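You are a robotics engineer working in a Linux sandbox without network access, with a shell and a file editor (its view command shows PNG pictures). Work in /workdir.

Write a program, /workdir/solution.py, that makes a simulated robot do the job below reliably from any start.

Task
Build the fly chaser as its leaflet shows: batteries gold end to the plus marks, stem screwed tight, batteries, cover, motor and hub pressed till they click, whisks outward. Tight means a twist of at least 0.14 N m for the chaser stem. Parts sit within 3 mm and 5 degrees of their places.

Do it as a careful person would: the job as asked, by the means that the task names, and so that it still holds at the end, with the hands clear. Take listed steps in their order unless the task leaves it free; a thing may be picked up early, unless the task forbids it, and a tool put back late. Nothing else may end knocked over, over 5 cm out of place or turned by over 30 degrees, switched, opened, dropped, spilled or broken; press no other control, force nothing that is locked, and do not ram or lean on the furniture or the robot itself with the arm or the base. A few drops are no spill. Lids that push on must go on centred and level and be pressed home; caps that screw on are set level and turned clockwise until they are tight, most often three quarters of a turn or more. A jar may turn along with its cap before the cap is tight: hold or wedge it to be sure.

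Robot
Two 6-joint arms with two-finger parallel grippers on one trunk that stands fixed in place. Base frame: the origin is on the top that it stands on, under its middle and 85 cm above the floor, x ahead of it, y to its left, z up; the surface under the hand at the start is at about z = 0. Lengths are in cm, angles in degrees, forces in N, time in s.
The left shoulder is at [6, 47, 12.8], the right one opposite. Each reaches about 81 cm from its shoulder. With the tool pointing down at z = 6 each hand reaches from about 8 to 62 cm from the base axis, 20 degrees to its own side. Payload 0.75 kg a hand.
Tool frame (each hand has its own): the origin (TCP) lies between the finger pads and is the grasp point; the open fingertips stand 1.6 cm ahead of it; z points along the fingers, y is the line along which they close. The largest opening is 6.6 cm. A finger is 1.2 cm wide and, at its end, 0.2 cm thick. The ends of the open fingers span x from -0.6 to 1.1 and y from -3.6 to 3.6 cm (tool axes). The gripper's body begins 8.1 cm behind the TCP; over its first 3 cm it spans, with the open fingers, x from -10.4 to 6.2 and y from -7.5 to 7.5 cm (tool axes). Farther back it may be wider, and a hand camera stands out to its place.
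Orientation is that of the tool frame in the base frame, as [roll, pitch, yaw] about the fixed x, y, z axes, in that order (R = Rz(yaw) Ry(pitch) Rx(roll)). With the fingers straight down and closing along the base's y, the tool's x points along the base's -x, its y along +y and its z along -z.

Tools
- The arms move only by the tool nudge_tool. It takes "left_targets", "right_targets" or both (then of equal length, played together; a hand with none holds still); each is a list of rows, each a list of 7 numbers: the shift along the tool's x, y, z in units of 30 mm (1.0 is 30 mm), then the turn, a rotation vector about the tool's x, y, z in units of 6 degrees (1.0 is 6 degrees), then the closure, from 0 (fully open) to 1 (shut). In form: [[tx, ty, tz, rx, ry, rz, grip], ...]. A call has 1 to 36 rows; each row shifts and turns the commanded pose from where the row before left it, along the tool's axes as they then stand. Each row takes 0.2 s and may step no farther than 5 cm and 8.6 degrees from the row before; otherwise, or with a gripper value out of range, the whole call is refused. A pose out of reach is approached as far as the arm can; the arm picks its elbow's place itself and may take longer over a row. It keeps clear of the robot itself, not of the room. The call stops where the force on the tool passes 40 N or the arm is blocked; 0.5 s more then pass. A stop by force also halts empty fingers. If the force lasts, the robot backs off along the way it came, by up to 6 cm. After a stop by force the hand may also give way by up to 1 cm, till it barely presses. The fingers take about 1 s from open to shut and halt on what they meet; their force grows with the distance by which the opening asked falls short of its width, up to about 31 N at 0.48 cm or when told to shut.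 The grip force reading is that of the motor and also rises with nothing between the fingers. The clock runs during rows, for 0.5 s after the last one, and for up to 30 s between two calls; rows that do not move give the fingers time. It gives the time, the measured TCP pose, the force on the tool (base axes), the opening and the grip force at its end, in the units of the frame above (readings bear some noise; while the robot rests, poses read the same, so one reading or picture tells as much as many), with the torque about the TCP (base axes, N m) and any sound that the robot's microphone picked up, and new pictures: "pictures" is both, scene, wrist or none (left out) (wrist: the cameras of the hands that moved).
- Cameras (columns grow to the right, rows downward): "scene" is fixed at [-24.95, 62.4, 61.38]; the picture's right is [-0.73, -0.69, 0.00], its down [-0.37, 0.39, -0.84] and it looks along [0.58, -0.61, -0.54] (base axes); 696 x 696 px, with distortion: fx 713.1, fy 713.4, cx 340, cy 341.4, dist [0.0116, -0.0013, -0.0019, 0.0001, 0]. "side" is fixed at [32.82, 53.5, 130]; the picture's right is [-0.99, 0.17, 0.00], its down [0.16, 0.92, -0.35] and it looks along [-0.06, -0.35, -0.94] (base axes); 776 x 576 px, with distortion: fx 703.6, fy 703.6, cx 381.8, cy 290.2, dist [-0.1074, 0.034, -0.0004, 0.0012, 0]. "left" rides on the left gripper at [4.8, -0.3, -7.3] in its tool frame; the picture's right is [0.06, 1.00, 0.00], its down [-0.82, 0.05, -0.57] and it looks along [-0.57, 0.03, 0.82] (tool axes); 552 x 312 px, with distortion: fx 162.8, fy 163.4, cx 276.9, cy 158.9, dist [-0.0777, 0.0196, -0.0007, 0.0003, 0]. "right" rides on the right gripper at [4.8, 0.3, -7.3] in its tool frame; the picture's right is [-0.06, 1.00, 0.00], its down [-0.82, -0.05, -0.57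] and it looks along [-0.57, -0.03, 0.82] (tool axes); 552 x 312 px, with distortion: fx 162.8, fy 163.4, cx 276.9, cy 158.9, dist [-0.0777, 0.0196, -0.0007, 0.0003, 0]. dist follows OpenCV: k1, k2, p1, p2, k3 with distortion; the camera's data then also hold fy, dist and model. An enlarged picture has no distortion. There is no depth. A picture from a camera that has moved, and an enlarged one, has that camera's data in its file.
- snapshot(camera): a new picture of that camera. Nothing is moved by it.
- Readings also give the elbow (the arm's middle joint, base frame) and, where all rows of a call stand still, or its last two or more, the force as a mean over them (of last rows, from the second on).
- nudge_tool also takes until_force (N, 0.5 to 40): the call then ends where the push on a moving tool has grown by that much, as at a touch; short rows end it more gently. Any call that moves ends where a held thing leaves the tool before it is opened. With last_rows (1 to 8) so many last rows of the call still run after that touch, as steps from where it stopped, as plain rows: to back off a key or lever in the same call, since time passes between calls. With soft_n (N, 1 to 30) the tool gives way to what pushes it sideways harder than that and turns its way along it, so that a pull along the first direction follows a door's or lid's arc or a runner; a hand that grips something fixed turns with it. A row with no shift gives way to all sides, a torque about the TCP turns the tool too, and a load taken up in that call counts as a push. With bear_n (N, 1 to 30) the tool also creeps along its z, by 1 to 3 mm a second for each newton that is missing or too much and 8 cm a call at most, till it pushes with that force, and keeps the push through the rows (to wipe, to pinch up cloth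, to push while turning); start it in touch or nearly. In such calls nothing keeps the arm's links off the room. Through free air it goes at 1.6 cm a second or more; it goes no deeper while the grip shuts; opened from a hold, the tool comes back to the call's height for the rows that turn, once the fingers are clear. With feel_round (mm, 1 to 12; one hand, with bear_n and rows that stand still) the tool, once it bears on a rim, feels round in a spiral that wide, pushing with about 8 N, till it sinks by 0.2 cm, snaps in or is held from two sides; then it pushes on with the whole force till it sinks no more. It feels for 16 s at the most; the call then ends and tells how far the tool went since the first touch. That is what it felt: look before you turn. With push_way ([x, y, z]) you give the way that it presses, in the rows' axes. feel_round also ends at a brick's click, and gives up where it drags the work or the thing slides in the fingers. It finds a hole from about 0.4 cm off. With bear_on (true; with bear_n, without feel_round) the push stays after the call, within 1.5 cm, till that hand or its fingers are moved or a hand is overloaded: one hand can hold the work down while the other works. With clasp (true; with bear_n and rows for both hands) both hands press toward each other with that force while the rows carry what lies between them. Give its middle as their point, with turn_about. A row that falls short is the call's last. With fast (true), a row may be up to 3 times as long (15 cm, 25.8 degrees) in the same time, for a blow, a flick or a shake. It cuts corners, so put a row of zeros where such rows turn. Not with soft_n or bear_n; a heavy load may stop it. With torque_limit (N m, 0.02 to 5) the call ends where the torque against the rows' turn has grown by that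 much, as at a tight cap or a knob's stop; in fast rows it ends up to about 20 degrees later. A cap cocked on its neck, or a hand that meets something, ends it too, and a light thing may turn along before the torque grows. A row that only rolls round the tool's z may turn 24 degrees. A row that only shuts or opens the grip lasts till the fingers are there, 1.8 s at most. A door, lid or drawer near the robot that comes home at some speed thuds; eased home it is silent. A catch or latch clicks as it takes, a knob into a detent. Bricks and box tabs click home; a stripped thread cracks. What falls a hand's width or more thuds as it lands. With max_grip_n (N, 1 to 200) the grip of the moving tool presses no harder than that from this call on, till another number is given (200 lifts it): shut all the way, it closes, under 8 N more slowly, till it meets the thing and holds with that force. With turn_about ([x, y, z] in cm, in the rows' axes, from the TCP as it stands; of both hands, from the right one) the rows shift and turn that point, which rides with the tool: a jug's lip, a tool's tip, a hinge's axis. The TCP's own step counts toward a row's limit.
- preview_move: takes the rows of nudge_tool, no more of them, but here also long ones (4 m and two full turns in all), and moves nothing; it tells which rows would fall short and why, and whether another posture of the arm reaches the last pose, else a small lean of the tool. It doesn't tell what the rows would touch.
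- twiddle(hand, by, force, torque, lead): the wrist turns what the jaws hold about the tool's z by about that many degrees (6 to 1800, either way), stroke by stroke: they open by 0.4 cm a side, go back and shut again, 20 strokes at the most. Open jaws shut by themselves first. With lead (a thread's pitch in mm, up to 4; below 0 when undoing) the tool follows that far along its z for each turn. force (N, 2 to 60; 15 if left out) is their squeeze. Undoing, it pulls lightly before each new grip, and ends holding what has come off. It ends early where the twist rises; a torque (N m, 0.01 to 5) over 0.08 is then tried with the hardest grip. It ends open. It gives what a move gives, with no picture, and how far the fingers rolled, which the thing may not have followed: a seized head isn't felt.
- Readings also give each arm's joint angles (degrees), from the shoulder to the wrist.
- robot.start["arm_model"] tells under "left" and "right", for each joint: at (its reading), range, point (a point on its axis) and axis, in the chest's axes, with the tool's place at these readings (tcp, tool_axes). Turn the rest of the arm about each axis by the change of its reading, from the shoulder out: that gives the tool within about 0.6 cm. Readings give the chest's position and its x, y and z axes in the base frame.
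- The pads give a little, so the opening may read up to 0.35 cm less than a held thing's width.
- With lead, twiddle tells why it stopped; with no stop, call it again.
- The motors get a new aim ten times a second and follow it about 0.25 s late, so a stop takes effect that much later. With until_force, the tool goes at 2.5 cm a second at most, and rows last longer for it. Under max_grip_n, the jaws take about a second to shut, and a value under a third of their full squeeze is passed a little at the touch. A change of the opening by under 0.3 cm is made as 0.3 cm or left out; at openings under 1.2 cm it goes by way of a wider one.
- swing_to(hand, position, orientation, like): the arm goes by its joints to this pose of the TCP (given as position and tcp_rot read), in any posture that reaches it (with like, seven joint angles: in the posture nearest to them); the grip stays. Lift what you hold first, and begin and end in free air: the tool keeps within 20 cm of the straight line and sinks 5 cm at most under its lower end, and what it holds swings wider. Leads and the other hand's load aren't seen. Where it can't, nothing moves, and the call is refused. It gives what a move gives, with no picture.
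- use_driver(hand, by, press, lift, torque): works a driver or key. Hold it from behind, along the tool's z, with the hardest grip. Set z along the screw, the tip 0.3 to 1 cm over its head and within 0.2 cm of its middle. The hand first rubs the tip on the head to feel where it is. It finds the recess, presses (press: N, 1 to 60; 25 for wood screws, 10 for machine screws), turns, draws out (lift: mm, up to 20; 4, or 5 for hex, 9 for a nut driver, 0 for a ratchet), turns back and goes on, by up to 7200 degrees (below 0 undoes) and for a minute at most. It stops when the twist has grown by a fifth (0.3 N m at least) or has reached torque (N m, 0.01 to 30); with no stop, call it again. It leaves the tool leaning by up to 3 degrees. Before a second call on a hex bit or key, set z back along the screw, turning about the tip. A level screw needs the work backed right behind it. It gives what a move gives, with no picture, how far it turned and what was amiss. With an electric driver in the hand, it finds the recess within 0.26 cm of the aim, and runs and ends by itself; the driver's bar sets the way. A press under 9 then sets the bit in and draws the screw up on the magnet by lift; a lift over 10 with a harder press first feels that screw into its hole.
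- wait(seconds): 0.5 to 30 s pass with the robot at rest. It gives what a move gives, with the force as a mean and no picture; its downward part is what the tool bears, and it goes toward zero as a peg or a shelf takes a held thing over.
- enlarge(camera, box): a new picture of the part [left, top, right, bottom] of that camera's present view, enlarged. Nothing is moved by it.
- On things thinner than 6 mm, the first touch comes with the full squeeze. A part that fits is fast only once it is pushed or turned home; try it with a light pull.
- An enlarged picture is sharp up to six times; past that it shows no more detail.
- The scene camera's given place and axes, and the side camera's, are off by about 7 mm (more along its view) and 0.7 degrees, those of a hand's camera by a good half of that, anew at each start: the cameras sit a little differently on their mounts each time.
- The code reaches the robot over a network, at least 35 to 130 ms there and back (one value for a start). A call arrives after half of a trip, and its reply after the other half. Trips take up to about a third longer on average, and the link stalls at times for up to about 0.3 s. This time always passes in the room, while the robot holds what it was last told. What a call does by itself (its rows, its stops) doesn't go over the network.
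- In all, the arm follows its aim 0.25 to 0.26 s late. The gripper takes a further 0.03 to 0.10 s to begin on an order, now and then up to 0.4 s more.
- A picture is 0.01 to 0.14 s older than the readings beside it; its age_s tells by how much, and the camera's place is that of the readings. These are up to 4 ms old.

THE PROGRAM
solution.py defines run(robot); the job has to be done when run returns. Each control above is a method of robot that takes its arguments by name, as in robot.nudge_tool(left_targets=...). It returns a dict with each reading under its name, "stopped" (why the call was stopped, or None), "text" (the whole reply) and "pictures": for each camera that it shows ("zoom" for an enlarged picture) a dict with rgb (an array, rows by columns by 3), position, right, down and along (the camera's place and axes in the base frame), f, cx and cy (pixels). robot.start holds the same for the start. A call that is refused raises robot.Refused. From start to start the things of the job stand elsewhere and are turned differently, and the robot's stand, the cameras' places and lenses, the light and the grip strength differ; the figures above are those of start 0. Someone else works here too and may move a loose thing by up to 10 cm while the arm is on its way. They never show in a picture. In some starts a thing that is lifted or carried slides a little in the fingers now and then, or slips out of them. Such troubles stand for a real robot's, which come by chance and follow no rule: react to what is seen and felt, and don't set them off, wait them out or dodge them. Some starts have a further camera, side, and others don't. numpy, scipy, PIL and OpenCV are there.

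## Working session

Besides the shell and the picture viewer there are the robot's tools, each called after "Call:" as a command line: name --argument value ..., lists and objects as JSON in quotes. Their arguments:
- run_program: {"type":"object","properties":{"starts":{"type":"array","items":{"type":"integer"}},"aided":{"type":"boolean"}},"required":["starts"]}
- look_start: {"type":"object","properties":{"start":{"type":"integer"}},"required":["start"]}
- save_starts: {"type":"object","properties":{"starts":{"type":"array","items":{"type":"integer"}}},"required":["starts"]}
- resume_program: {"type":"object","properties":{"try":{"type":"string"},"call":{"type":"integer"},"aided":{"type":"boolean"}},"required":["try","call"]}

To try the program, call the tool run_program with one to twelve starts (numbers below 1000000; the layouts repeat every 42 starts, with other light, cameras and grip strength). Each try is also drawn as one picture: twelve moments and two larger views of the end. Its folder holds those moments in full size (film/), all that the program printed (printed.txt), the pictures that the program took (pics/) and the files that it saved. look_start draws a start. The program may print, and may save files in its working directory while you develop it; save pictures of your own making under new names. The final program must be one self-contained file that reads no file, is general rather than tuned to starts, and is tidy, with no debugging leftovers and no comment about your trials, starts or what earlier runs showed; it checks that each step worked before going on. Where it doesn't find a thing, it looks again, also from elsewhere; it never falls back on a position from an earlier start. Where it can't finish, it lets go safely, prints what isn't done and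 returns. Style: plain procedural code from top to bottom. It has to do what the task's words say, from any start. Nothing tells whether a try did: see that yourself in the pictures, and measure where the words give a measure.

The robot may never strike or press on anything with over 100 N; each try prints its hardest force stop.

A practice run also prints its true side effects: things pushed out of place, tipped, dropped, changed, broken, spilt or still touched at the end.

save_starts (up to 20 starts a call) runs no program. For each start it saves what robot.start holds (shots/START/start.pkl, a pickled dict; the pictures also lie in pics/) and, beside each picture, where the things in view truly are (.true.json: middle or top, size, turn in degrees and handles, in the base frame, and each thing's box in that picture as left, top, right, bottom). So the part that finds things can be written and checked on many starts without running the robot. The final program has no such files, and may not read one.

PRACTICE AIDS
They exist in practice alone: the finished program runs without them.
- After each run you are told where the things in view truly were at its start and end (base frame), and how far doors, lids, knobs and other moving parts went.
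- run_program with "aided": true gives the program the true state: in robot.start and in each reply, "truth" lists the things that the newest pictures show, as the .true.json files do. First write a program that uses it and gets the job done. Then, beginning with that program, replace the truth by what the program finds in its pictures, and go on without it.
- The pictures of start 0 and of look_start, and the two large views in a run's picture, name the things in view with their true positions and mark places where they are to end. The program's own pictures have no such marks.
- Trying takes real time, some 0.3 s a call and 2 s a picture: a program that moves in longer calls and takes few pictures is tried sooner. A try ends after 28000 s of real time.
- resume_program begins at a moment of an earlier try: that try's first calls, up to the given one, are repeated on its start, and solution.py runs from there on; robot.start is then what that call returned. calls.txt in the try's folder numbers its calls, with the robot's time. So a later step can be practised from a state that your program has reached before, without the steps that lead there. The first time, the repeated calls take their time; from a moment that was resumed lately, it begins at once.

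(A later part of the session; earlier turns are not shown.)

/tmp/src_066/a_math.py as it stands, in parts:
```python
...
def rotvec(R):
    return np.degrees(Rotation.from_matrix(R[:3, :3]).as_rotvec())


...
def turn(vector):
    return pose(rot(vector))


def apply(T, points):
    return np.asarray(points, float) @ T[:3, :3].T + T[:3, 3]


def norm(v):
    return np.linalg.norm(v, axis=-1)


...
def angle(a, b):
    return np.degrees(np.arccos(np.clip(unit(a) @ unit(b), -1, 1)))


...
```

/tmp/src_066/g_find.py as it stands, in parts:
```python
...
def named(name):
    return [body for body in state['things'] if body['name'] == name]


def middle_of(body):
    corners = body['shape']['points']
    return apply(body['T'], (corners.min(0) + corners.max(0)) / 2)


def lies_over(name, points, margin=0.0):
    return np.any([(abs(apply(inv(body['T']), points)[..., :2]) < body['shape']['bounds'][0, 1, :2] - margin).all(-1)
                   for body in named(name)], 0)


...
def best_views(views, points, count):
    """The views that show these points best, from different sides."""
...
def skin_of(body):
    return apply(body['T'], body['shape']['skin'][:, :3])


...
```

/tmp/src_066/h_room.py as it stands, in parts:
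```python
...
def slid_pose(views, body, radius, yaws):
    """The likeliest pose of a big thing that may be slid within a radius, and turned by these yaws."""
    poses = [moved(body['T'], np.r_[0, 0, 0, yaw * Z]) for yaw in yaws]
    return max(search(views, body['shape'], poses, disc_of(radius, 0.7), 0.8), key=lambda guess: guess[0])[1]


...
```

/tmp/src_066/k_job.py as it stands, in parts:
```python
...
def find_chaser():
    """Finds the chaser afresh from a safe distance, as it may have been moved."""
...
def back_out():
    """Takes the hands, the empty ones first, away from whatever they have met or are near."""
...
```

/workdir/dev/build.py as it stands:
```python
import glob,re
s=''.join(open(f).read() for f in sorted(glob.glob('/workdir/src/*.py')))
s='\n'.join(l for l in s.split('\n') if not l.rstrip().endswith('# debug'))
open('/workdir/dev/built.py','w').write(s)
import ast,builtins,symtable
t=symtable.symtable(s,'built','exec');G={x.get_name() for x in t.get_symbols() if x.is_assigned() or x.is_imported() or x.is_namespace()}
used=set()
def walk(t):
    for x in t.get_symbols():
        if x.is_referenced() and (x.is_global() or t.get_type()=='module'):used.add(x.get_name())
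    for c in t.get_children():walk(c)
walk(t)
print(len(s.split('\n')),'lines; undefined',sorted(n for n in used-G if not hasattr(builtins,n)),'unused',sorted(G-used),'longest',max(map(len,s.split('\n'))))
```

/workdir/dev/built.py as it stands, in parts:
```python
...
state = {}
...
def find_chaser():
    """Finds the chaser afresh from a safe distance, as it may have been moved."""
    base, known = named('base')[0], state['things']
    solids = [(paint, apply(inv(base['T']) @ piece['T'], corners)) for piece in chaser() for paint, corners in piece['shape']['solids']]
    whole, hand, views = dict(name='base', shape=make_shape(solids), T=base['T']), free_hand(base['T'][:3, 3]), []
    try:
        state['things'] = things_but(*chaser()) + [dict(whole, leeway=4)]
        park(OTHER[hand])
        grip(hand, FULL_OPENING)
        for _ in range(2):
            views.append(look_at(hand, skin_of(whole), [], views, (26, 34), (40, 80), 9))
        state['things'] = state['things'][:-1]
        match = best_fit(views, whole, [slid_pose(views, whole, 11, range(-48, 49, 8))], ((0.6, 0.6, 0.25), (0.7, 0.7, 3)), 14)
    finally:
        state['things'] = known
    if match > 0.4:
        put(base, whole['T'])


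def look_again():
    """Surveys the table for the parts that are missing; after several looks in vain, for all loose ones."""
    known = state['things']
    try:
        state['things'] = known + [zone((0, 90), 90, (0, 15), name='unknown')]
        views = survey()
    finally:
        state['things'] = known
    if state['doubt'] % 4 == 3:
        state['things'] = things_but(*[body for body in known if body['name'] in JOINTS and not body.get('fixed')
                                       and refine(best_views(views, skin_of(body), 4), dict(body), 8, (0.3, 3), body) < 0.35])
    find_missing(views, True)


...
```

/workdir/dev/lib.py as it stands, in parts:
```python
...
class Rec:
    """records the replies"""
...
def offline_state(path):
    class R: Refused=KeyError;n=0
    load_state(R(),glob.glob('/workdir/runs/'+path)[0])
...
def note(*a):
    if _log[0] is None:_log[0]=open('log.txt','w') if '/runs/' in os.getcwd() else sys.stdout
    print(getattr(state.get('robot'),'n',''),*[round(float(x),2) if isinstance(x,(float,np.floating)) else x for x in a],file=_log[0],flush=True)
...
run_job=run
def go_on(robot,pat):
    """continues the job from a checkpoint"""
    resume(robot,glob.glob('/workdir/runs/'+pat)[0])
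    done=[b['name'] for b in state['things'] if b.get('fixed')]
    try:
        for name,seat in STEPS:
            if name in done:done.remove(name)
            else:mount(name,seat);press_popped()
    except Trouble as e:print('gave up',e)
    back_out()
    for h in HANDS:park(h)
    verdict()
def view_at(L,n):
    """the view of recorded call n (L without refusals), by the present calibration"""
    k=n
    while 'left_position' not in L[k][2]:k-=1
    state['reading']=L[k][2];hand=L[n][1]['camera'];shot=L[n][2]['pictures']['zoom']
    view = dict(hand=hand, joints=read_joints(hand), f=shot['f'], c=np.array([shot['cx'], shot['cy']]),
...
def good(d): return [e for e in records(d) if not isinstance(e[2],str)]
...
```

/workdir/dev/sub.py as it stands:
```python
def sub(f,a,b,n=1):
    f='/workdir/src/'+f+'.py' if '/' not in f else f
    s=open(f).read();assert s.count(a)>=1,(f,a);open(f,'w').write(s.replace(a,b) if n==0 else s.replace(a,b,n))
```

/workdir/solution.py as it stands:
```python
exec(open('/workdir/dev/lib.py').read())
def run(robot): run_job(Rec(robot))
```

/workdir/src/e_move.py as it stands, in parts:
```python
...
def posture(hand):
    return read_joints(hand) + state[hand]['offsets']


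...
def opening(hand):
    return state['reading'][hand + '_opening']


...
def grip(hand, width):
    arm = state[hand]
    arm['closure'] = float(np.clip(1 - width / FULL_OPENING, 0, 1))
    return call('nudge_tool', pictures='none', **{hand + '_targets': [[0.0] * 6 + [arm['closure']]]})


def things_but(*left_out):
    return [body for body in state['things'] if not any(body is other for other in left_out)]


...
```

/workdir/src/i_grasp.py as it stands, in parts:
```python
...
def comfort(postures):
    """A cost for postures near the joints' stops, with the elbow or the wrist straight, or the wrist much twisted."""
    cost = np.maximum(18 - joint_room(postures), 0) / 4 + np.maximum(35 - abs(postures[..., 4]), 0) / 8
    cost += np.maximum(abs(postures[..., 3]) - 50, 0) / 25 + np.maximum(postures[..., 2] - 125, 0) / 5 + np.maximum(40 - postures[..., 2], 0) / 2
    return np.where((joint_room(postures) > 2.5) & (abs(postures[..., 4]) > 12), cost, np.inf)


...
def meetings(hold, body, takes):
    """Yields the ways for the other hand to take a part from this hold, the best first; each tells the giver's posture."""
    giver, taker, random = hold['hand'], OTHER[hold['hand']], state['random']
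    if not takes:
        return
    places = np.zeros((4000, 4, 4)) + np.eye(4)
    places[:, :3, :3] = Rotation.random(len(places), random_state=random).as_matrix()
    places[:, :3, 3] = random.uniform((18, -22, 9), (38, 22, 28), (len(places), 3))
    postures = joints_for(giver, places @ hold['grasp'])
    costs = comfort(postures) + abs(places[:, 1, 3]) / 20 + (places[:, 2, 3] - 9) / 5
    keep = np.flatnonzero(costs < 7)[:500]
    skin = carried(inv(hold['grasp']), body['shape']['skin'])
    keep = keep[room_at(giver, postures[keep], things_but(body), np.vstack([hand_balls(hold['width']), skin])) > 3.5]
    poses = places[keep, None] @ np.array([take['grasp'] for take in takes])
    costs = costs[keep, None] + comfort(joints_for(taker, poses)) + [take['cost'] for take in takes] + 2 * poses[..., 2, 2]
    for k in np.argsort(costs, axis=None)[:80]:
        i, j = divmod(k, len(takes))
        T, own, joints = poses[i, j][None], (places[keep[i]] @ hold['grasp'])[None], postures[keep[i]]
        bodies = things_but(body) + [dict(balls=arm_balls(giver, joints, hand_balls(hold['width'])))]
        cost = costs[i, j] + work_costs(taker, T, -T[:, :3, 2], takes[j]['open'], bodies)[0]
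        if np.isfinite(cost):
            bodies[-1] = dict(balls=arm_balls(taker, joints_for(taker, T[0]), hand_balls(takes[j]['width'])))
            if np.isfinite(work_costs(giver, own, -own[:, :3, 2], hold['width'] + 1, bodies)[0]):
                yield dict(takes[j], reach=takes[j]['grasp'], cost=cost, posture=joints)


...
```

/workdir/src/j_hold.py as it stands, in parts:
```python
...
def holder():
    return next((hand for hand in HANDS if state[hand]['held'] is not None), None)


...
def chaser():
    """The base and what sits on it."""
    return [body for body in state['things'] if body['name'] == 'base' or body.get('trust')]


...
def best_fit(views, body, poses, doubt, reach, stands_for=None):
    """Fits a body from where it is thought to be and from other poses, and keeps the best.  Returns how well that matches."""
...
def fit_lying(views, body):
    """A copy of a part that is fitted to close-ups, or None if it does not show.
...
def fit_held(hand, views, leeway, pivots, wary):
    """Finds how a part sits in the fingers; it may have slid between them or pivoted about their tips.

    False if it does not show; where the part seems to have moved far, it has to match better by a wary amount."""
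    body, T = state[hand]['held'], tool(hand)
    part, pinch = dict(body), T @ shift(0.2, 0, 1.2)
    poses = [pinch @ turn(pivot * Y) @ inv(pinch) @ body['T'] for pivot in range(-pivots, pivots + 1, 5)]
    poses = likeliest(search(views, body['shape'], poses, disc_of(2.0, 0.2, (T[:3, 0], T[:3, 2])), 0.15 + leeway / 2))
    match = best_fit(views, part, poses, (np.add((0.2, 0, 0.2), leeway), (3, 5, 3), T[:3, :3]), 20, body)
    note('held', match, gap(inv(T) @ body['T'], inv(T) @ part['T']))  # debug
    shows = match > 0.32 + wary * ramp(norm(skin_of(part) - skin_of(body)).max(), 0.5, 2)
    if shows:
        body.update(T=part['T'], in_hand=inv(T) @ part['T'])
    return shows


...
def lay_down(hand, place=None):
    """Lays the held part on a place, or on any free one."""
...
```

```bash
cd /workdir; grep -v "^[0-9]* \(push\|cmp\|twist\|chaser\|lying\|  by\|creep\)" runs/067_start4461/log.txt | awk '$1>=900' | cut -c1-170 | head -70; grep -B3 -A3 "no free way" runs/067_start4282/log.txt runs/067_start4504/log.txt | cut -c6-170
```

```text
911 misfit [0.03 0.04 0.57] 0.16
925 hub      m0.83 d[-0.86 -0.06  0.06] yaw -0 tilt 1/1
925 misfit [ 0.03 -0.03  0.17] 0.46
925 top left 1.55 2.6 [ 0.28 -0.07 -0.96]
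930 hover 0.9 81 [-0.06  0.01  0.14 -0.12 -0.15  0.03]
953 nudge_tool {'heard': 'snap'}
962 hub      m0.80 d[-0.83  0.   -0.  ] yaw 180 tilt 1/1
962 misfit [-0.02  0.    0.15] 0.3
962 HOME hub [([24.5, 4.5, 20.7], 75.0, 1)]
969 whisk    m0.86 d[-0.72 -0.12  0.07] yaw 0 tilt 0/0
969 misfit [-32.84   0.12 -18.66] 15.52
969 plan left direct 5.47 [-0.02  0.    1.91] [ 0.01 -0.21 -0.98] 1.4 1.8 
974 hover 0.92 96 [ 0.1   0.14  0.25 -0.18  0.2   0.  ]
985 shut 1.28 33.1
989 held 0.88 [-0.    0.01  0.05 -0.6  -0.1   0.19]
989 carry left direct 0.47
994 held 0.88 [ 0.12 -0.01 -0.06  0.6   3.54 -0.26]
1020 misfit [ 0.04 -0.06  0.72] 1.23
1036 whisk    m0.76 d[-0.62 -0.2   0.09] yaw 0 tilt 2/2
1036 misfit [0.1  0.   0.11] 2.43
1036 HOME whisk [([22.2, -3.8, 21.5], -105.0, 2), ([44.3, 28.0, 1.8], -118.0, 90)]
1046 whisk    m0.74 d[-0.72  0.1   0.39] yaw -0 tilt 89/90
1046 misfit [-32.67  12.95 -19.14] 164.62
1046 plan left handover 36.46 [13.74 -0.75  1.  ] [ 0.31  0.56 -0.77] 0.18 1.8 
1051 hover 0.98 77 [-0.07 -0.07  0.41 -3.31  1.38 -0.04]
1066 shut 0.08 32.8
1070 held 0.96 [ 3.04 -0.17 -1.55  0.12 14.04 -0.88]
1070 carry left handover 19.39
1070 meet 19.39 [-0.28  0.    1.97] [ 0.41  0.   -0.91]
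1075 held 0.93 [ 2.52 -0.06 -6.76  0.49 46.75 -0.26]
1075 TROUBLE the whisk has slid in the fingers
1088 held 0.93 [-2.21  0.01 -3.33  0.18 21.29 -0.18]
1088 carry left handover 20.38
1088 meet 20.38 [-0.55  0.    1.95] [ 0.59  0.   -0.81]
1094 held 0.93 [ -6.83   0.16  -8.13  13.02  30.07 -13.57]
1094 TROUBLE the whisk has slid in the fingers
1107 held 0.89 [-0.06 -0.03 -0.02 -3.83 -0.51  6.93]
1107 carry left relay inf
1107 TROUBLE there is no place to lay the whisk down
1120 held 0.61 [ 1.42 -0.5   3.08  1.34  6.02 -0.89]
1129 held 0.36 [   2.27   -0.09   20.02   -9.32 -108.28    3.3 ]
1129 TROUBLE the whisk does not show in the fingers
1144 held 0.71 [  3.24  -0.61   3.82   0.75 -10.1   -2.99]
1144 carry left handover 17.97
1144 meet 17.97 [-0.28  0.    1.97] [ 0.41  0.   -0.91]
1150 held 0.93 [  3.06   0.54   6.33 -10.01 -31.78   8.88]
1158 held 0.78 [ -3.86   0.18  10.09  -0.54 -71.84   0.02]
1159 TROUBLE no free way for the right arm
1172 held 0.93 [ 0.1  -0.17 -0.17 -0.01 -2.42 -0.27]
1172 carry left handover 19.48
1172 meet 19.48 [-0.55  0.    1.95] [ 0.59  0.   -0.81]
1179 held 0.87 [ 0.    0.03  0.03 -0.09 -2.84  0.25]
1188 held 0.68 [-0.12 -0.26  0.39  0.6   5.22  0.07]
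1193 hover 0.76 96 [-0.03 -0.11  0.    0.05  0.72  0.31]
1204 shut 1.28 33.3
1211 held 0.68 [ 0.17  0.01  0.06 -0.31  0.37  0.01]
1211 carry right direct 3.99
1215 held 0.73 [ 0.02  0.   -0.02  0.14  0.01 -0.02]
1249 misfit [-0.09 -0.02  0.59] 0.92
1264 whisk    m0.87 d[-0.76 -0.06  0.01] yaw 0 tilt 2/2
1264 misfit [-0.1  -0.03  0.01] 3.41
1264 HOME whisk [([22.2, -4.1, 21.3], -105.0, 4), ([26.6, 12.7, 21.6], 75.0, 2)]
1269 END base[22.2, 8.4, 2.9]/-60/0 cover[20.7, 11.0, 5.0]/-60/0 stem[24.5, 4.4, 10.1]/-164/0 motor[24.5, 4.4, 18.3]/-126/1 hub[24.5, 4.3, 20.7]/75/1 whisk[22.2, -4.1, 21
067_start4282/log.txt-992 held 0.9 [-0.03 -0.02 -0.02 -1.23  1.61 -0.27]
067_start4282/log.txt-992 carry left two handovers 53.06
067_start4282/log.txt-992 meet 53.06 [-0.2   0.   -1.73] [0. 0. 1.]
067_start4282/log.txt:992 TROUBLE no free way for the left arm
067_start4282/log.txt-1004 chaser 0.64 [ 0.02 -0.12  0.04  0.03 -0.32 -0.44]
067_start4282/log.txt-1006 held 0.91 [-0.02 -0.    0.02  0.07  0.97 -0.07]
067_start4282/log.txt-1006 carry left two handovers 34.79

067_start4504/log.txt-891 meet 21.97 [-0.28  0.    1.97] [ 0.41  0.   -0.91]
067_start4504/log.txt-896 held 0.8 [-0.15 -0.01  0.73 -1.53  5.01  0.18]
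067_start4504/log.txt-905 held 0.85 [ 0.04  0.01 -0.29  0.56  2.31  0.5 ]
067_start4504/log.txt:906 TROUBLE no free way for the right arm
067_start4504/log.txt-917 chaser 0.69 [ 0.05 -0.05  0.08 -0.29 -0.04 -0.01]
067_start4504/log.txt-919 held 0.79 [-0.07  0.01  0.35 -0.74 -2.41 -0.66]
067_start4504/log.txt-919 carry left handover 19.44
```

```bash
cd /workdir; python3 - <<'E'
exec(open('/workdir/dev/sub.py').read())
sub('j_hold','''    note('held', match, gap(inv(T) @ body['T'], inv(T) @ part['T']))  # debug
''','''    spin = body['shape']['spin']
    part['T'] = part['T'] @ turn(spin * (rotvec(inv(part['T']) @ body['T']) @ spin))
    note('held', match, gap(inv(T) @ body['T'], inv(T) @ part['T']))  # debug
''')
sub('j_hold','''    False if it does not show; where the part seems to have moved far, it has to match better by a wary amount."""''',
'''    A round part is taken not to have spun.  False if it does not show; where the part seems to have moved far,
    it has to match better by a wary amount."""''')
sub('i_grasp','''    """Yields the ways for the other hand to take a part from this hold, the best first; each tells the giver's posture."""''',
'''    """Yields the ways for the other hand to take a part from this hold, the best first; each tells the giver's posture.

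    The part is held out so that its weight does not swing it about the fingertips."""''')
sub('i_grasp','''    costs = comfort(postures) + abs(places[:, 1, 3]) / 20 + (places[:, 2, 3] - 9) / 5
''','''    swinging = places[:, 2, :3] @ np.cross(apply(inv(body['T']), middle_of(body)) - hold['grasp'][:3, 3], hold['grasp'][:3, 1])
    costs = comfort(postures) + abs(places[:, 1, 3]) / 20 + (places[:, 2, 3] - 9) / 5 + np.maximum(abs(swinging) - 2, 0)
''')
sub('k_job','''def look_again():
''','''def find_board(views):
    """Finds the board afresh; if it has been moved, so have the loose parts on it."""
    board = named('board')[0]
    found, views = dict(board), best_views(views, skin_of(board), 6)
    match = best_fit(views, found, [slid_pose(views, board, 11, range(-9, 10, 3))], ((2, 2, 0.1), (0.3, 0.3, 4)), 14, board)
    note('board', match, gap(board['T'], found['T']))  # debug
    if match > 0.45 and norm(skin_of(found) - skin_of(board)).max() > 1.5:
        change = found['T'] @ inv(board['T'])
        for body in [body for body in things_but(*chaser()) if body['name'] in JOINTS and lies_over('board', middle_of(body))] + [board]:
            body['T'] = change @ body['T']


def look_again():
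''')
sub('k_job','''        state['things'] = known
    if state['doubt'] % 4 == 3:''','''        state['things'] = known
    find_board(views)
    if state['doubt'] % 4 == 3:''')
E
cat > /tmp/a.py <<'E'
exec(open('/workdir/dev/lib.py').read())
def sviews(d,a,b):
    L=good('/workdir/runs/'+d);V=[]
    for k in range(a,b+1):
        if L[k][0]=='enlarge':
            x=L[k][1]['box']
            if x[2]-x[0]==300 and x[1]==0:V.append(view_at(L,k))
    return V
for d,ck,a,b in(('067_start4326','ck_0333*',353,389),('067_start4326','ck_0615*',635,676),('067_start4370','ck_0290*',320,364),('065_start36','ck_0298*',317,362),('065_start33','ck_0288*',336,380)):
    offline_state(d+'/'+ck);V=sviews(d,a,b);t=time.time();find_board(V);print(d,len(V),round(time.time()-t,1),[(b['name'],middle_of(b).round(1)) for b in state['things'] if b['name'] in('board','stem','hub')])
    if a==635:
        st=named('stem')[0];V2=best_views(V,skin_of(st),4)
        p=fit_lying(V2,st);print('stem',p and (p['match'],middle_of(p),angle(p['T'][:3,2],Z)))
E
python3 /tmp/a.py
```

```text
0 board 0.71 [-7.17  5.23 -0.03  0.14 -0.26 -2.88]
067_start4326 16 0.4 [('board', array([24.9,  6.2,  1.6])), ('hub', array([ 21.3, -17.1,   1.4])), ('stem', array([29.7, -9. ,  7.6]))]
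0 board 0.73 [-7.2   5.25  0.08 -0.14 -0.27 -2.95]
067_start4326 18 0.5 [('board', array([24.9,  6.2,  1.7])), ('hub', array([ 21.2, -17.1,   1.6])), ('stem', array([29.6, -9. ,  7.8]))]
0 lying 0.62
stem (np.float64(0.6236507042780037), array([30.79, -9.43,  7.43]), np.float64(10.482240298612416))
0 board 0.75 [-0.16 -0.07  0.29  0.17 -0.11  0.47]
067_start4370 18 0.5 [('board', array([31.6, 16.5,  1.2])), ('hub', array([29.4, -6.8,  1.6])), ('stem', array([37.7,  1.3,  7.4]))]
0 board 0.79 [ 0.06  0.16  0.02 -0.07 -0.31  0.13]
065_start36 20 0.5 [('board', array([32.3,  5.3,  1.6])), ('hub', array([ 32.5, -24.9,   1.8])), ('stem', array([38. , -9.6,  7.7]))]
0 board 0.79 [ 0.19 -0.11  0.43 -0.07 -0.    0.18]
065_start33 20 0.5 [('board', array([32.3,  6.3,  1. ])), ('hub', array([ 29.6, -19.3,   1.7])), ('stem', array([38.2, -8.8,  7.4]))]
```

```bash
cd /workdir; python3 - <<'E'
exec(open('/workdir/dev/sub.py').read())
sub('k_job',"((2, 2, 0.1), (0.3, 0.3, 4)), 14, board)","((2, 2, 0.1), (0.05, 0.05, 4)), 14, board)")
sub('k_job','''    back_out()
    with suppress(NoWay):
        find_chaser()
        if holder() is not None and state['doubt'] % 3 == 0:
            lay_down(holder())
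    if lost:
''','''    back_out()
    stood = middle_of(named('base')[0])
    with suppress(NoWay):
        find_chaser()
        if holder() is not None and state['doubt'] % 3 == 0:
            lay_down(holder())
    if lost or norm(middle_of(named('base')[0]) - stood) > 3:
''')
E
cat > dev/drop.py <<'E'
exec(open('/workdir/dev/lib.py').read())
# practice only: lets carried parts fall at random moments to exercise the recovery
_rng=np.random.default_rng(int(os.getcwd().split('start')[-1]));_dropped=set();_swing=swing
_P=dict(battery=.1,cover=.25,stem=.6,motor=.3,hub=.3,whisk=.15)
def swing(hand,joints):
    b=state[hand]['held']
    if b is not None and b['name'] not in _dropped and _rng.random()<_P[b['name']]:
        _dropped.add(b['name'])
        _swing(hand,posture(hand)+(joints-posture(hand))*_rng.uniform(.1,1))
        note('DROP',b['name'],middle_of(b))
        state[hand]['closure']=float(np.clip(1-(opening(hand)+1)/6.6,0,1))
        state['robot'].nudge_tool(pictures='none',**{hand+'_targets':[[0.]*6+[state[hand]['closure']]]*3})
        grip(hand,0)
    return _swing(hand,joints)
def run(robot): run_job(Rec(robot))
E
python3 dev/build.py; cp dev/drop.py solution.py; cp -r src /tmp/src_068; python3 -c "print([42*k+l for k,l in zip(range(111,119),(0,3,6,11,13,15,17,22))])"
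```

```text
2330 lines; undefined [] unused ['clear_of_hand', 'run'] longest 148
[4662, 4707, 4752, 4799, 4843, 4887, 4931, 4978]
```

Call:
run_program --starts '[4662,4707,4752,4799,4843,4887]' --aided true

```text
start 4662: the program ran to its end; ended at 1668 s after 1610 calls; force stops 0; side effects: none; picture: runs/068_start4662/film.png
truly, at the start (base frame, cm): fly chaser base middle [23.0, -0.1, 2.8], turned -18.0 degrees; pink fly whisk middle [33.4, 30.1, 2.0], turned 146.0 degrees; pink fly whisk middle [40.5, 15.7, 2.3], turned 116.0 degrees; chaser battery middle [23.0, 29.3, 1.5], turned 61.0 degrees; chaser battery middle [48.7, 34.0, 0.7], turned 117.0 degrees; battery cover middle [21.6, -14.0, 2.8], turned -156.0 degrees; chaser stem middle [37.7, -14.0, 7.5], turned 90.0 degrees; motor head middle [46.2, -15.2, 1.6], turned 20.0 degrees; red rotor hub middle [29.5, -22.5, 1.6], turned -155.0 degrees; small parts board middle [32.2, 1.0, 1.6], turned -90.0 degrees; market dial scale pan middle [58.3, 22.7, 20.3], slid to 0.0 (shut 0.0, open 1.6); fly chaser leaflet middle [58.0, -9.5, 13.3], turned -90.0 degrees; market dial scale middle [58.0, 22.7, 8.5], turned -94.0 degrees; cookie can lid middle [26.5, 38.5, 0.2], turned 90.0 degrees; order card middle [28.0, -37.0, 0.0], turned -90.0 degrees; label printer print button middle [51.0, 39.5, 7.8], slid to -0.0 (shut 0.0, open 0.2)
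truly, at the end (base frame, cm): fly chaser base middle [23.2, -0.2, 2.8], turned -21.0 degrees; pink fly whisk middle [25.4, -10.4, 21.4], turned -99.0 degrees; pink fly whisk middle [28.2, 6.7, 21.4], turned 81.0 degrees; chaser battery middle [19.8, -0.6, 3.9], turned -20.0 degrees; chaser battery middle [20.9, 2.4, 3.9], turned -22.0 degrees; battery cover middle [20.3, 0.9, 4.7], turned -22.0 degrees; chaser stem middle [27.2, -1.9, 10.1], turned -92.0 degrees; motor head middle [27.0, -1.9, 18.3], turned -72.0 degrees; red rotor hub middle [26.9, -1.9, 20.7], turned -99.0 degrees; empty cookie can middle [27.0, 49.0, 5.0], turned 90.0 degrees; cookie can lid middle [27.0, 60.0, 10.2], turned 90.0 degrees; cookie can lid middle [26.5, 38.5, 0.2], turned 90.0 degrees; order card middle [28.0, -37.0, 0.0], turned -90.0 degrees; cashew cookie middle [27.0, 60.0, 4.3], turned 90.0 degrees; wafer rolls bag middle [32.0, -53.9, 1.3]; full cookie can middle [27.0, 60.0, 5.0], turned 90.0 degrees
truly, parts that move: market dial scale pan slides from 0 (shut) to 16 (open) mm: 0 at the start, 0 to 0 on the way, 0 at the end; label printer print button slides from 0 (shut) to 2 (open) mm: -0 at the start, -0 to -0 on the way, -0 at the end; impulse bag sealer press arm turns from -24 (shut) to 0 (open) degrees: -24 at the start, -24 to -24 on the way, -24 at the end; label printer roll cover turns from 0 (shut) to 100 (open) degrees: -0 at the start, -0 to -0 on the way, -0 at the end; impulse bag sealer film dial turns from 0 (shut) to 90 (open) degrees: 0 at the start, 0 to 0 on the way, 0 at the end
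battery: the battery slipped out of the fingers
stem: the stem slipped out of the fingers
motor: the motor slipped out of the fingers
hub: the hub slipped out of the fingers
hub: the hub is not where it was seen
hub: the hub is not where it should be
whisk: the whisk slipped out of the fingers

start 4707: the program ran to its end; ended at 1407 s after 1252 calls; force stops 0; side effects: none; picture: runs/068_start4707/film.png
truly, at the start (base frame, cm): fly chaser base middle [27.1, 12.9, 2.9], turned 12.0 degrees; pink fly whisk middle [32.2, 27.4, 2.4], turned -90.0 degrees; pink fly whisk middle [40.5, 18.4, 1.2], turned -99.0 degrees; chaser battery middle [27.8, 25.9, 1.5], turned 95.0 degrees; chaser battery middle [21.9, 37.6, 1.4], turned -78.0 degrees; battery cover middle [27.4, -9.4, 2.8], turned -113.0 degrees; chaser stem middle [37.7, -9.0, 7.5], turned 90.0 degrees; motor head middle [42.0, -4.1, 2.4], turned -111.0 degrees; red rotor hub middle [34.4, -24.0, 1.6], turned 27.0 degrees; small parts board middle [32.2, 6.0, 1.6], turned -90.0 degrees; market dial scale pan middle [56.8, 29.0, 20.3], slid to 0.0 (shut 0.0, open 1.6); market dial scale middle [56.5, 29.1, 8.5], turned -102.0 degrees; cookie can lid middle [26.5, 43.5, 0.2], turned 90.0 degrees; fly chaser leaflet middle [56.8, -4.6, 13.3], turned -90.0 degrees; empty cookie can middle [27.0, 54.0, 5.0], turned 90.0 degrees; label printer roll cover middle [58.3, 47.0, 10.4], turned to -0.0 degrees (shut 0.0, open 100.0)
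truly, at the end (base frame, cm): fly chaser base middle [27.2, 13.1, 2.9], turned 13.0 degrees; pink fly whisk middle [32.1, 22.8, 21.5], turned 88.0 degrees; pink fly whisk middle [31.4, 5.5, 21.4], turned -92.0 degrees; chaser battery middle [24.6, 10.9, 4.1], turned 13.0 degrees; chaser battery middle [23.9, 14.0, 4.1], turned 13.0 degrees; battery cover middle [24.3, 12.5, 5.0], turned 13.0 degrees; chaser stem middle [31.7, 14.2, 10.1], turned 107.0 degrees; motor head middle [31.7, 14.2, 18.3], turned -122.0 degrees; red rotor hub middle [31.7, 14.2, 20.7], turned 88.0 degrees; cookie can lid middle [26.5, 43.5, 0.2], turned 90.0 degrees; order card middle [28.0, -32.0, 0.0], turned -90.0 degrees; empty cookie can middle [27.0, 54.0, 5.0], turned 90.0 degrees; wafer rolls bag middle [32.0, -48.9, 1.3]; cookie can lid middle [27.0, 65.0, 10.2], turned 90.0 degrees; market dial scale pan middle [56.8, 29.0, 20.3], slid to 0.0 (shut 0.0, open 1.6); impulse bag sealer press arm middle [55.0, -41.4, 13.2], turned to -24.0 degrees (shut -24.0, open 0.0)
truly, parts that move: market dial scale pan slides from 0 (shut) to 16 (open) mm: 0 at the start, 0 to 0 on the way, 0 at the end; label printer roll cover turns from 0 (shut) to 100 (open) degrees: -0 at the start, -0 to -0 on the way, -0 at the end; label printer print button slides from 0 (shut) to 2 (open) mm: -0 at the start, -0 to -0 on the way, -0 at the end; impulse bag sealer press arm turns from -24 (shut) to 0 (open) degrees: -24 at the start, -24 to -24 on the way, -24 at the end; impulse bag sealer film dial turns from 0 (shut) to 90 (open) degrees: 0 at the start, 0 to 0 on the way, 0 at the end
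hub: the hub slipped out of the fingers
whisk: no free way for the left arm
whisk: no free way for the left arm
whisk: no free way for the left arm

start 4752: the program ran to its end; ended at 1965 s after 1757 calls; force stops 0; side effects: none; picture: runs/068_start4752/film.png
truly, at the start (base frame, cm): fly chaser base middle [25.3, 11.1, 2.9], turned 169.0 degrees; pink fly whisk middle [41.5, 22.9, 1.6], turned 130.0 degrees; pink fly whisk middle [18.6, 25.9, 1.2], turned 88.0 degrees; chaser battery middle [30.3, 27.9, 1.5], turned 116.0 degrees; chaser battery middle [38.2, 37.0, 1.5], turned -53.0 degrees; battery cover middle [20.2, -10.7, 2.7], turned 58.0 degrees; chaser stem middle [37.5, -8.6, 7.5], turned 91.0 degrees; motor head middle [41.1, 5.9, 2.4], turned 164.0 degrees; red rotor hub middle [31.6, -13.7, 1.6], turned 176.0 degrees; small parts board middle [31.7, 6.3, 1.6], turned -89.0 degrees; market dial scale pan middle [59.9, 28.7, 20.3], slid to 0.0 (shut 0.0, open 1.6); fly chaser leaflet middle [58.0, -4.5, 13.3], turned -90.0 degrees; cookie can lid middle [26.5, 43.5, 0.2], turned 90.0 degrees; label printer print button middle [51.0, 44.5, 7.8], slid to -0.0 (shut 0.0, open 0.2); market dial scale middle [59.6, 28.7, 8.5], turned -81.0 degrees; empty cookie can middle [27.0, 54.0, 5.0], turned 90.0 degrees
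truly, at the end (base frame, cm): fly chaser base middle [25.3, 11.3, 2.9], turned 168.0 degrees; pink fly whisk middle [18.6, 3.9, 21.6], turned -103.0 degrees; pink fly whisk middle [22.6, 20.8, 21.3], turned 77.0 degrees; chaser battery middle [28.5, 12.2, 4.1], turned 168.0 degrees; chaser battery middle [27.9, 9.1, 4.1], turned 167.0 degrees; battery cover middle [28.2, 10.6, 5.0], turned -13.0 degrees; chaser stem middle [20.8, 12.2, 10.1], turned 95.0 degrees; motor head middle [20.7, 12.3, 18.3], turned -54.0 degrees; red rotor hub middle [20.6, 12.3, 20.7], turned -103.0 degrees; cookie can lid middle [26.5, 43.5, 0.2], turned 90.0 degrees; order card middle [28.0, -32.0, 0.0], turned -90.0 degrees; empty cookie can middle [27.0, 54.0, 5.0], turned 90.0 degrees; wafer rolls bag middle [32.0, -48.9, 1.3]; cookie can lid middle [27.0, 65.0, 10.2], turned 90.0 degrees; label printer print button middle [51.0, 44.5, 7.8], slid to -0.0 (shut 0.0, open 0.2); impulse bag sealer press arm middle [55.0, -41.4, 13.2], turned to -24.0 degrees (shut -24.0, open 0.0)
truly, parts that move: market dial scale pan slides from 0 (shut) to 16 (open) mm: 0 at the start, 0 to 0 on the way, 0 at the end; label printer print button slides from 0 (shut) to 2 (open) mm: -0 at the start, -0 to -0 on the way, -0 at the end; impulse bag sealer press arm turns from -24 (shut) to 0 (open) degrees: -24 at the start, -24 to -24 on the way, -24 at the end; label printer roll cover turns from 0 (shut) to 100 (open) degrees: -0 at the start, -0 to -0 on the way, -0 at the end; impulse bag sealer film dial turns from 0 (shut) to 90 (open) degrees: 0 at the start, 0 to 0 on the way, 0 at the end
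cover: the cover is not where it should be
stem: the stem slipped out of the fingers
stem: the stem is not where it should be
stem: no grasp brings the stem to its place
stem: the fingers do not get at the stem
stem: the fingers do not get at the stem
stem: the fingers missed the stem
stem: the stem is not where it should be
hub: the hub slipped out of the fingers
whisk: the whisk does not show in the fingers
whisk: the whisk does not show in the fingers
whisk: the whisk does not show in the fingers

start 4799: the program ran to its end; ended at 1732 s after 1668 calls; force stops 7, the hardest at 45 N; side effects: none; picture: runs/068_start4799/film.png
truly, at the start (base frame, cm): fly chaser base middle [24.3, 5.7, 2.9], turned 57.0 degrees; pink fly whisk middle [32.2, 27.3, 2.4], turned -90.0 degrees; pink fly whisk middle [41.7, 26.9, 2.0], turned -150.0 degrees; chaser battery middle [22.2, 35.2, 1.5], turned -114.0 degrees; chaser battery middle [19.1, 24.9, 0.7], turned -86.0 degrees; battery cover middle [29.5, -9.7, 2.8], turned 146.0 degrees; chaser stem middle [37.7, -9.0, 7.5], turned 90.0 degrees; motor head middle [46.3, -25.6, 1.7], turned -43.0 degrees; red rotor hub middle [29.9, -21.4, 1.6], turned -69.0 degrees; small parts board middle [32.2, 6.0, 1.6], turned -90.0 degrees; market dial scale pan middle [59.9, 27.6, 20.3], slid to 0.0 (shut 0.0, open 1.6); fly chaser leaflet middle [58.4, -5.3, 13.3], turned -89.0 degrees; cookie can lid middle [26.5, 43.5, 0.2], turned 90.0 degrees; order card middle [28.0, -32.0, 0.0], turned -90.0 degrees; market dial scale middle [59.5, 27.7, 8.5], turned -92.0 degrees; label printer print button middle [51.0, 44.5, 7.8], slid to -0.0 (shut 0.0, open 0.2)
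truly, at the end (base frame, cm): fly chaser base middle [24.5, 6.3, 2.9], turned 57.0 degrees; pink fly whisk middle [27.7, 18.9, 21.3], turned 86.0 degrees; pink fly whisk middle [26.4, 1.6, 21.5], turned -94.0 degrees; chaser battery middle [21.2, 4.2, 4.1], turned 56.0 degrees; chaser battery middle [24.2, 2.9, 4.1], turned 57.0 degrees; battery cover middle [22.9, 3.8, 5.0], turned 57.0 degrees; chaser stem middle [27.1, 10.1, 10.1], turned 152.0 degrees; motor head middle [27.0, 10.2, 18.3], turned 165.0 degrees; red rotor hub middle [27.0, 10.2, 20.7], turned 86.0 degrees; cookie can lid middle [26.5, 43.5, 0.2], turned 90.0 degrees; order card middle [28.0, -32.0, 0.0], turned -90.0 degrees; empty cookie can middle [27.0, 54.0, 5.0], turned 90.0 degrees; wafer rolls bag middle [31.9, -48.9, 1.3]; cookie can lid middle [27.0, 65.0, 10.2], turned 90.0 degrees; impulse bag sealer press arm middle [55.0, -41.4, 13.2], turned to -24.0 degrees (shut -24.0, open 0.0); label printer print button middle [51.0, 44.5, 7.8], slid to -0.0 (shut 0.0, open 0.2)
truly, parts that move: market dial scale pan slides from 0 (shut) to 16 (open) mm: 0 at the start, 0 to 0 on the way, 0 at the end; label printer print button slides from 0 (shut) to 2 (open) mm: -0 at the start, -0 to -0 on the way, -0 at the end; impulse bag sealer press arm turns from -24 (shut) to 0 (open) degrees: -24 at the start, -24 to -24 on the way, -24 at the end; label printer roll cover turns from 0 (shut) to 100 (open) degrees: -0 at the start, -0 to -0 on the way, -0 at the end; impulse bag sealer film dial turns from 0 (shut) to 90 (open) degrees: 0 at the start, 0 to 0 on the way, 0 at the end
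battery: the battery slipped out of the fingers
battery: the battery slipped out of the fingers
A part was pressed hard, but its click was not heard.
hub: the hub slipped out of the fingers
hub: the left camera finds no free view
hub: the left camera finds no free view
hub: the left camera finds no free view
hub: the left camera finds no free view

start 4843: the program ran to its end; ended at 1830 s after 1683 calls; force stops 0; side effects: none; picture: runs/068_start4843/film.png
truly, at the start (base frame, cm): fly chaser base middle [31.3, 5.7, 2.9], turned 44.0 degrees; pink fly whisk middle [32.5, 22.9, 2.4], turned -54.0 degrees; pink fly whisk middle [44.4, 27.4, 0.8], turned -63.0 degrees; chaser battery middle [21.6, 30.1, 1.5], turned 128.0 degrees; chaser battery middle [23.9, 38.7, 1.2], turned -57.0 degrees; battery cover middle [23.1, -8.9, 2.8], turned 28.0 degrees; chaser stem middle [37.7, -9.0, 7.5], turned 90.0 degrees; motor head middle [46.4, -22.7, 1.9], turned -51.0 degrees; red rotor hub middle [32.2, -11.6, 1.6], turned -120.0 degrees; small parts board middle [32.2, 6.0, 1.6], turned -90.0 degrees; fly chaser leaflet middle [58.0, -4.5, 13.3], turned -90.0 degrees; market dial scale pan middle [61.2, 28.4, 20.3], slid to 0.0 (shut 0.0, open 1.6); cookie can lid middle [26.6, 43.6, 0.2], turned 90.0 degrees; order card middle [28.0, -32.0, 0.0], turned -90.0 degrees; label printer print button middle [51.0, 44.5, 7.8], slid to -0.0 (shut 0.0, open 0.2); market dial scale middle [60.9, 28.4, 8.5], turned -93.0 degrees
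truly, at the end (base frame, cm): fly chaser base middle [31.3, 5.9, 2.9], turned 45.0 degrees; pink fly whisk middle [38.9, 1.7, 21.5], turned -60.0 degrees; pink fly whisk middle [30.2, 16.7, 21.3], turned 120.0 degrees; chaser battery middle [30.3, 2.6, 4.1], turned 46.0 degrees; chaser battery middle [28.1, 4.9, 4.1], turned 46.0 degrees; battery cover middle [29.2, 3.8, 5.0], turned -135.0 degrees; chaser stem middle [34.6, 9.2, 10.1], turned 112.0 degrees; motor head middle [34.5, 9.2, 18.3], turned 138.0 degrees; red rotor hub middle [34.5, 9.2, 20.7], turned 120.0 degrees; cookie can lid middle [26.9, 43.5, 0.2], turned 88.0 degrees; order card middle [28.0, -32.0, 0.0], turned -90.0 degrees; empty cookie can middle [27.0, 54.0, 5.0], turned 90.0 degrees; wafer rolls bag middle [31.9, -48.9, 1.3]; cookie can lid middle [27.0, 65.0, 10.2], turned 90.0 degrees; impulse bag sealer press arm middle [55.0, -41.4, 13.2], turned to -24.0 degrees (shut -24.0, open 0.0); label printer print button middle [51.0, 44.5, 7.8], slid to -0.0 (shut 0.0, open 0.2)
truly, parts that move: market dial scale pan slides from 0 (shut) to 16 (open) mm: 0 at the start, 0 to 0 on the way, 0 at the end; label printer print button slides from 0 (shut) to 2 (open) mm: -0 at the start, -0 to -0 on the way, -0 at the end; impulse bag sealer press arm turns from -24 (shut) to 0 (open) degrees: -24 at the start, -24 to -24 on the way, -24 at the end; label printer roll cover turns from 0 (shut) to 100 (open) degrees: -0 at the start, -0 to -0 on the way, -0 at the end; impulse bag sealer film dial turns from 0 (shut) to 90 (open) degrees: 0 at the start, 0 to 0 on the way, 0 at the end
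stem: the stem slipped out of the fingers
motor: the motor slipped out of the fingers
hub: the hub slipped out of the fingers
whisk: the whisk slipped out of the fingers
whisk: the fingers do not get at the whisk
whisk: the fingers missed the whisk
whisk: the fingers missed the whisk
whisk: the fingers missed the whisk
whisk: the fingers missed the whisk

start 4887: the program ran to its end; ended at 1205 s after 1129 calls; force stops 0; side effects: none; picture: runs/068_start4887/film.png
truly, at the start (base frame, cm): fly chaser base middle [27.1, 20.0, 2.9], turned 170.0 degrees; pink fly whisk middle [33.1, 35.3, 2.4], turned 86.0 degrees; pink fly whisk middle [38.7, 37.4, 2.4], turned -90.0 degrees; chaser battery middle [26.5, 46.2, 1.5], turned 26.0 degrees; chaser battery middle [27.2, 30.0, 1.5], turned 67.0 degrees; battery cover middle [26.9, -0.3, 2.8], turned 77.0 degrees; chaser stem middle [37.7, 1.0, 7.5], turned 90.0 degrees; motor head middle [41.5, -13.1, 2.4], turned 88.0 degrees; red rotor hub middle [30.0, -14.6, 1.6], turned -49.0 degrees; impulse bag sealer film dial middle [49.9, -49.5, 5.6], turned to 0.0 degrees (shut 0.0, open 90.0); wafer rolls bag middle [31.9, -38.9, 1.3]; impulse bag sealer press arm middle [55.0, -31.4, 13.2], turned to -24.0 degrees (shut -24.0, open 0.0); impulse bag sealer middle [50.0, -35.0, 4.3], turned -90.0 degrees; ribbon reel middle [47.0, -65.0, 1.1], turned 90.0 degrees; label printer print button middle [51.0, 54.5, 7.8], slid to -0.0 (shut 0.0, open 0.2); market dial scale pan middle [63.5, 38.2, 20.3], slid to 0.0 (shut 0.0, open 1.6)
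truly, at the end (base frame, cm): fly chaser base middle [27.0, 20.1, 2.9], turned 168.0 degrees; pink fly whisk middle [19.3, 29.3, 21.3], turned 111.0 degrees; pink fly whisk middle [25.4, 13.0, 21.5], turned -69.0 degrees; chaser battery middle [29.6, 18.0, 4.2], turned 169.0 degrees; chaser battery middle [30.2, 21.1, 4.1], turned 169.0 degrees; battery cover middle [29.9, 19.5, 5.0], turned 168.0 degrees; chaser stem middle [22.4, 21.1, 10.1], turned -66.0 degrees; motor head middle [22.4, 21.1, 18.3], turned -66.0 degrees; red rotor hub middle [22.4, 21.1, 20.7], turned -69.0 degrees; wafer rolls bag middle [31.9, -38.9, 1.3]; cookie can lid middle [26.5, 53.5, 0.2], turned 90.0 degrees; order card middle [28.0, -22.0, 0.0], turned -90.0 degrees; impulse bag sealer press arm middle [55.0, -31.4, 13.2], turned to -24.0 degrees (shut -24.0, open 0.0); empty cookie can middle [27.0, 64.0, 5.0], turned 90.0 degrees; impulse bag sealer film dial middle [49.9, -49.5, 5.6], turned to 0.0 degrees (shut 0.0, open 90.0); small parts board middle [32.2, 16.1, 1.6], turned -90.0 degrees
truly, parts that move: impulse bag sealer film dial turns from 0 (shut) to 90 (open) degrees: 0 at the start, 0 to 0 on the way, 0 at the end; impulse bag sealer press arm turns from -24 (shut) to 0 (open) degrees: -24 at the start, -24 to -24 on the way, -24 at the end; label printer print button slides from 0 (shut) to 2 (open) mm: -0 at the start, -0 to -0 on the way, -0 at the end; market dial scale pan slides from 0 (shut) to 16 (open) mm: 0 at the start, 0 to 0 on the way, 0 at the end; label printer roll cover turns from 0 (shut) to 100 (open) degrees: -0 at the start, -0 to -0 on the way, -0 at the end
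motor: the motor slipped out of the fingers
hub: the hub slipped out of the fingers
```

```bash
cd /workdir; grep -v "^[0-9]* \(cmp\|twist\|chaser\|lying\|creep\|push\|  by\|hover\|cal\|mount\)" runs/068_start4799/log.txt | awk '$1>=100 && $1<=760' | cut -c1-150 | head -90
```

```text
102 found whisk[42. 27.  2.]0.69 whisk[32. 27.  3.]0.63 battery[23. 35.  2.]0.68 battery[19. 25.  1.]0.72 hub[ 30. -22.   2.]0.76 cover[ 29. -10.   3.
147 found whisk[42. 27.  2.]0.69 whisk[32. 27.  3.]0.63 battery[23. 35.  2.]0.68 battery[19. 25.  1.]0.72 hub[ 30. -22.   2.]0.76 cover[ 29. -10.   3.
156 battery  m0.84 d[ 0.17 -0.37  0.21] yaw -0 tilt 0/56
156 misfit [16.11 16.34 -3.27] 143.13
156 plan left direct 12.94 [0.44 0.   1.13] [-0.01  0.21 -0.98] 1.44 0.8 
172 shut 1.29 32.9
175 held 0.86 [ 0.01  0.01 -0.    0.   -0.73 -0.02]
175 carry left direct 2.66
178 held 0.93 [ 0.03 -0.01 -0.05  0.03  0.73 -0.13]
218 misfit [-0.02 -0.03  0.72] 1.7
225 nudge_tool {'heard': 'snap'}
239 battery  m0.59 d[ 0.24 -0.26  0.09] yaw -1 tilt 11/55
239 misfit [0.05 0.04 0.02] 0.85
239 HOME battery [([22.2, 35.2, 1.5], -114.0, 11), ([24.0, 2.3, 4.1], 58.0, 55)]
247 battery  m0.88 d[ 0.23 -0.33  0.24] yaw -1 tilt 1/11
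247 misfit [26.61 16.19 -2.5 ] 171.57
247 plan left direct 17.47 [-0.2   0.    1.08] [ 0.01  0.01 -1.  ] 1.44 1.8 
263 shut 1.29 33.2
266 held 0.87 [-0.01  0.01  0.   -0.    0.49 -0.16]
266 carry left direct 0.82
267 DROP battery [25.73 24.67 10.13]
269 TROUBLE the battery slipped out of the fingers
319 board 0.71 [ 0.11  0.2  -0.18  0.19  0.09 -0.03]
319 found whisk[42. 27.  2.]0.69 whisk[32. 27.  3.]0.63 hub[ 30. -22.   2.]0.76 cover[ 29. -10.   3.]0.62 stem[38. -9.  8.]0.55 motor[ 46. -26.   2.]0
328 battery  m0.83 d[ 0.18 -0.35  0.21] yaw -1 tilt 0/12
328 misfit [19.85  7.8  -2.57] 122.94
328 plan left handover 21.51 [0.   0.2  1.38] [ 0.01 -0.   -1.  ] 5.0 1.6 
344 shut 4.96 33.2
347 held 0.69 [ 0.01  0.01  0.02  0.09 -0.   -0.14]
347 carry left handover 13.78
347 meet 13.78 [ 0.2  -0.78  0.08] [ 0.    0.99 -0.1 ]
348 swing_to {'stopped': 'stopped (left hand): the held thing left the tool; the commanded pose is now the measured '}
348 TROUBLE the battery slipped out of the fingers
397 board 0.7 [-0.04  0.28 -0.04  0.13  0.05 -0.17]
397 found whisk[42. 27.  2.]0.69 whisk[32. 27.  3.]0.63 hub[ 30. -22.   2.]0.76 cover[ 29. -10.   3.]0.62 stem[38. -9.  8.]0.55 motor[ 46. -26.   2.]0
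407 battery  m0.89 d[ 0.18 -0.39  0.15] yaw -0 tilt 14/144
407 misfit [ 12.06 -19.76  -2.54] 119.08
407 plan left direct 13.51 [0.35 0.   1.27] [ 0.17 -0.01 -0.99] 1.44 1.8 
431 shut 1.29 33.3
434 held 0.68 [-0.09  0.   -0.3  -0.05  0.07 -0.11]
434 carry left direct 13.27
437 held 0.76 [ 0.01 -0.01  0.01  0.06 -0.02  0.13]
463 misfit [-0.2  -0.04  0.7 ] 0.99
484 nudge_tool {'stopped': 'stopped in row 3 (left hand): the force on the tool passed its limit at 45 N (the readings'}
495 battery  m0.60 d[ 0.16 -0.31  0.16] yaw -1 tilt 17/146
495 misfit [0.14 0.01 0.12] 0.31
495 top right 1.58 0.6 [ 0.04  0.07 -1.  ]
539 nudge_tool {'stopped': 'stopped in row 3 (right hand): the force on the tool passed its limit at 40 N (the reading'}
550 battery  m0.58 d[ 0.13 -0.25  0.03] yaw -1 tilt 5/146
550 misfit [ 0.03  0.1  -0.01] 0.84
550 top right 0.57 0.6 [ 0.04  0.07 -1.  ]
592 nudge_tool {'stopped': 'stopped in row 3 (right hand): the force on the tool passed its limit at 44 N (the reading'}
603 battery  m0.60 d[ 0.13 -0.26  0.06] yaw -1 tilt 1/146
603 misfit [0.02 0.1  0.02] 1.32
603 top left 0.99 0.6 [-0.04 -0.06 -1.  ]
631 nudge_tool {'stopped': 'stopped in row 1 (left hand): the force on the tool passed its limit at 41 N (the readings'}
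639 battery  m0.54 d[ 0.15 -0.26  0.08] yaw -1 tilt 1/146
639 misfit [0.04 0.08 0.05] 1.17
639 top left 0.09 0.6 [ 0.04  0.07 -1.  ]
664 nudge_tool {'stopped': 'stopped in row 1 (left hand): the force on the tool passed its limit at 42 N (the readings'}
672 battery  m0.58 d[ 0.16 -0.29  0.07] yaw -1 tilt 10/146
672 misfit [0.02 0.06 0.03] 0.82
672 HOME battery [([21.3, 4.0, 4.1], 57.0, 146), ([24.3, 2.7, 4.1], 57.0, 55)]
679 battery  m0.57 d[ 0.13 -0.27  0.03] yaw -1 tilt 0/146
679 top left 1.22 0.6 [-0.04 -0.06 -1.  ]
720 nudge_tool {'stopped': 'stopped in row 3 (left hand): the force on the tool passed its limit at 40 N (the readings'}
728 battery  m0.64 d[ 0.21 -0.28  0.09] yaw -1 tilt 0/55
728 top left 0.43 0.6 [ 0.04  0.06 -1.  ]
758 nudge_tool {'stopped': 'stopped in row 3 (left hand): the force on the tool passed its limit at 42 N (the readings'}
```

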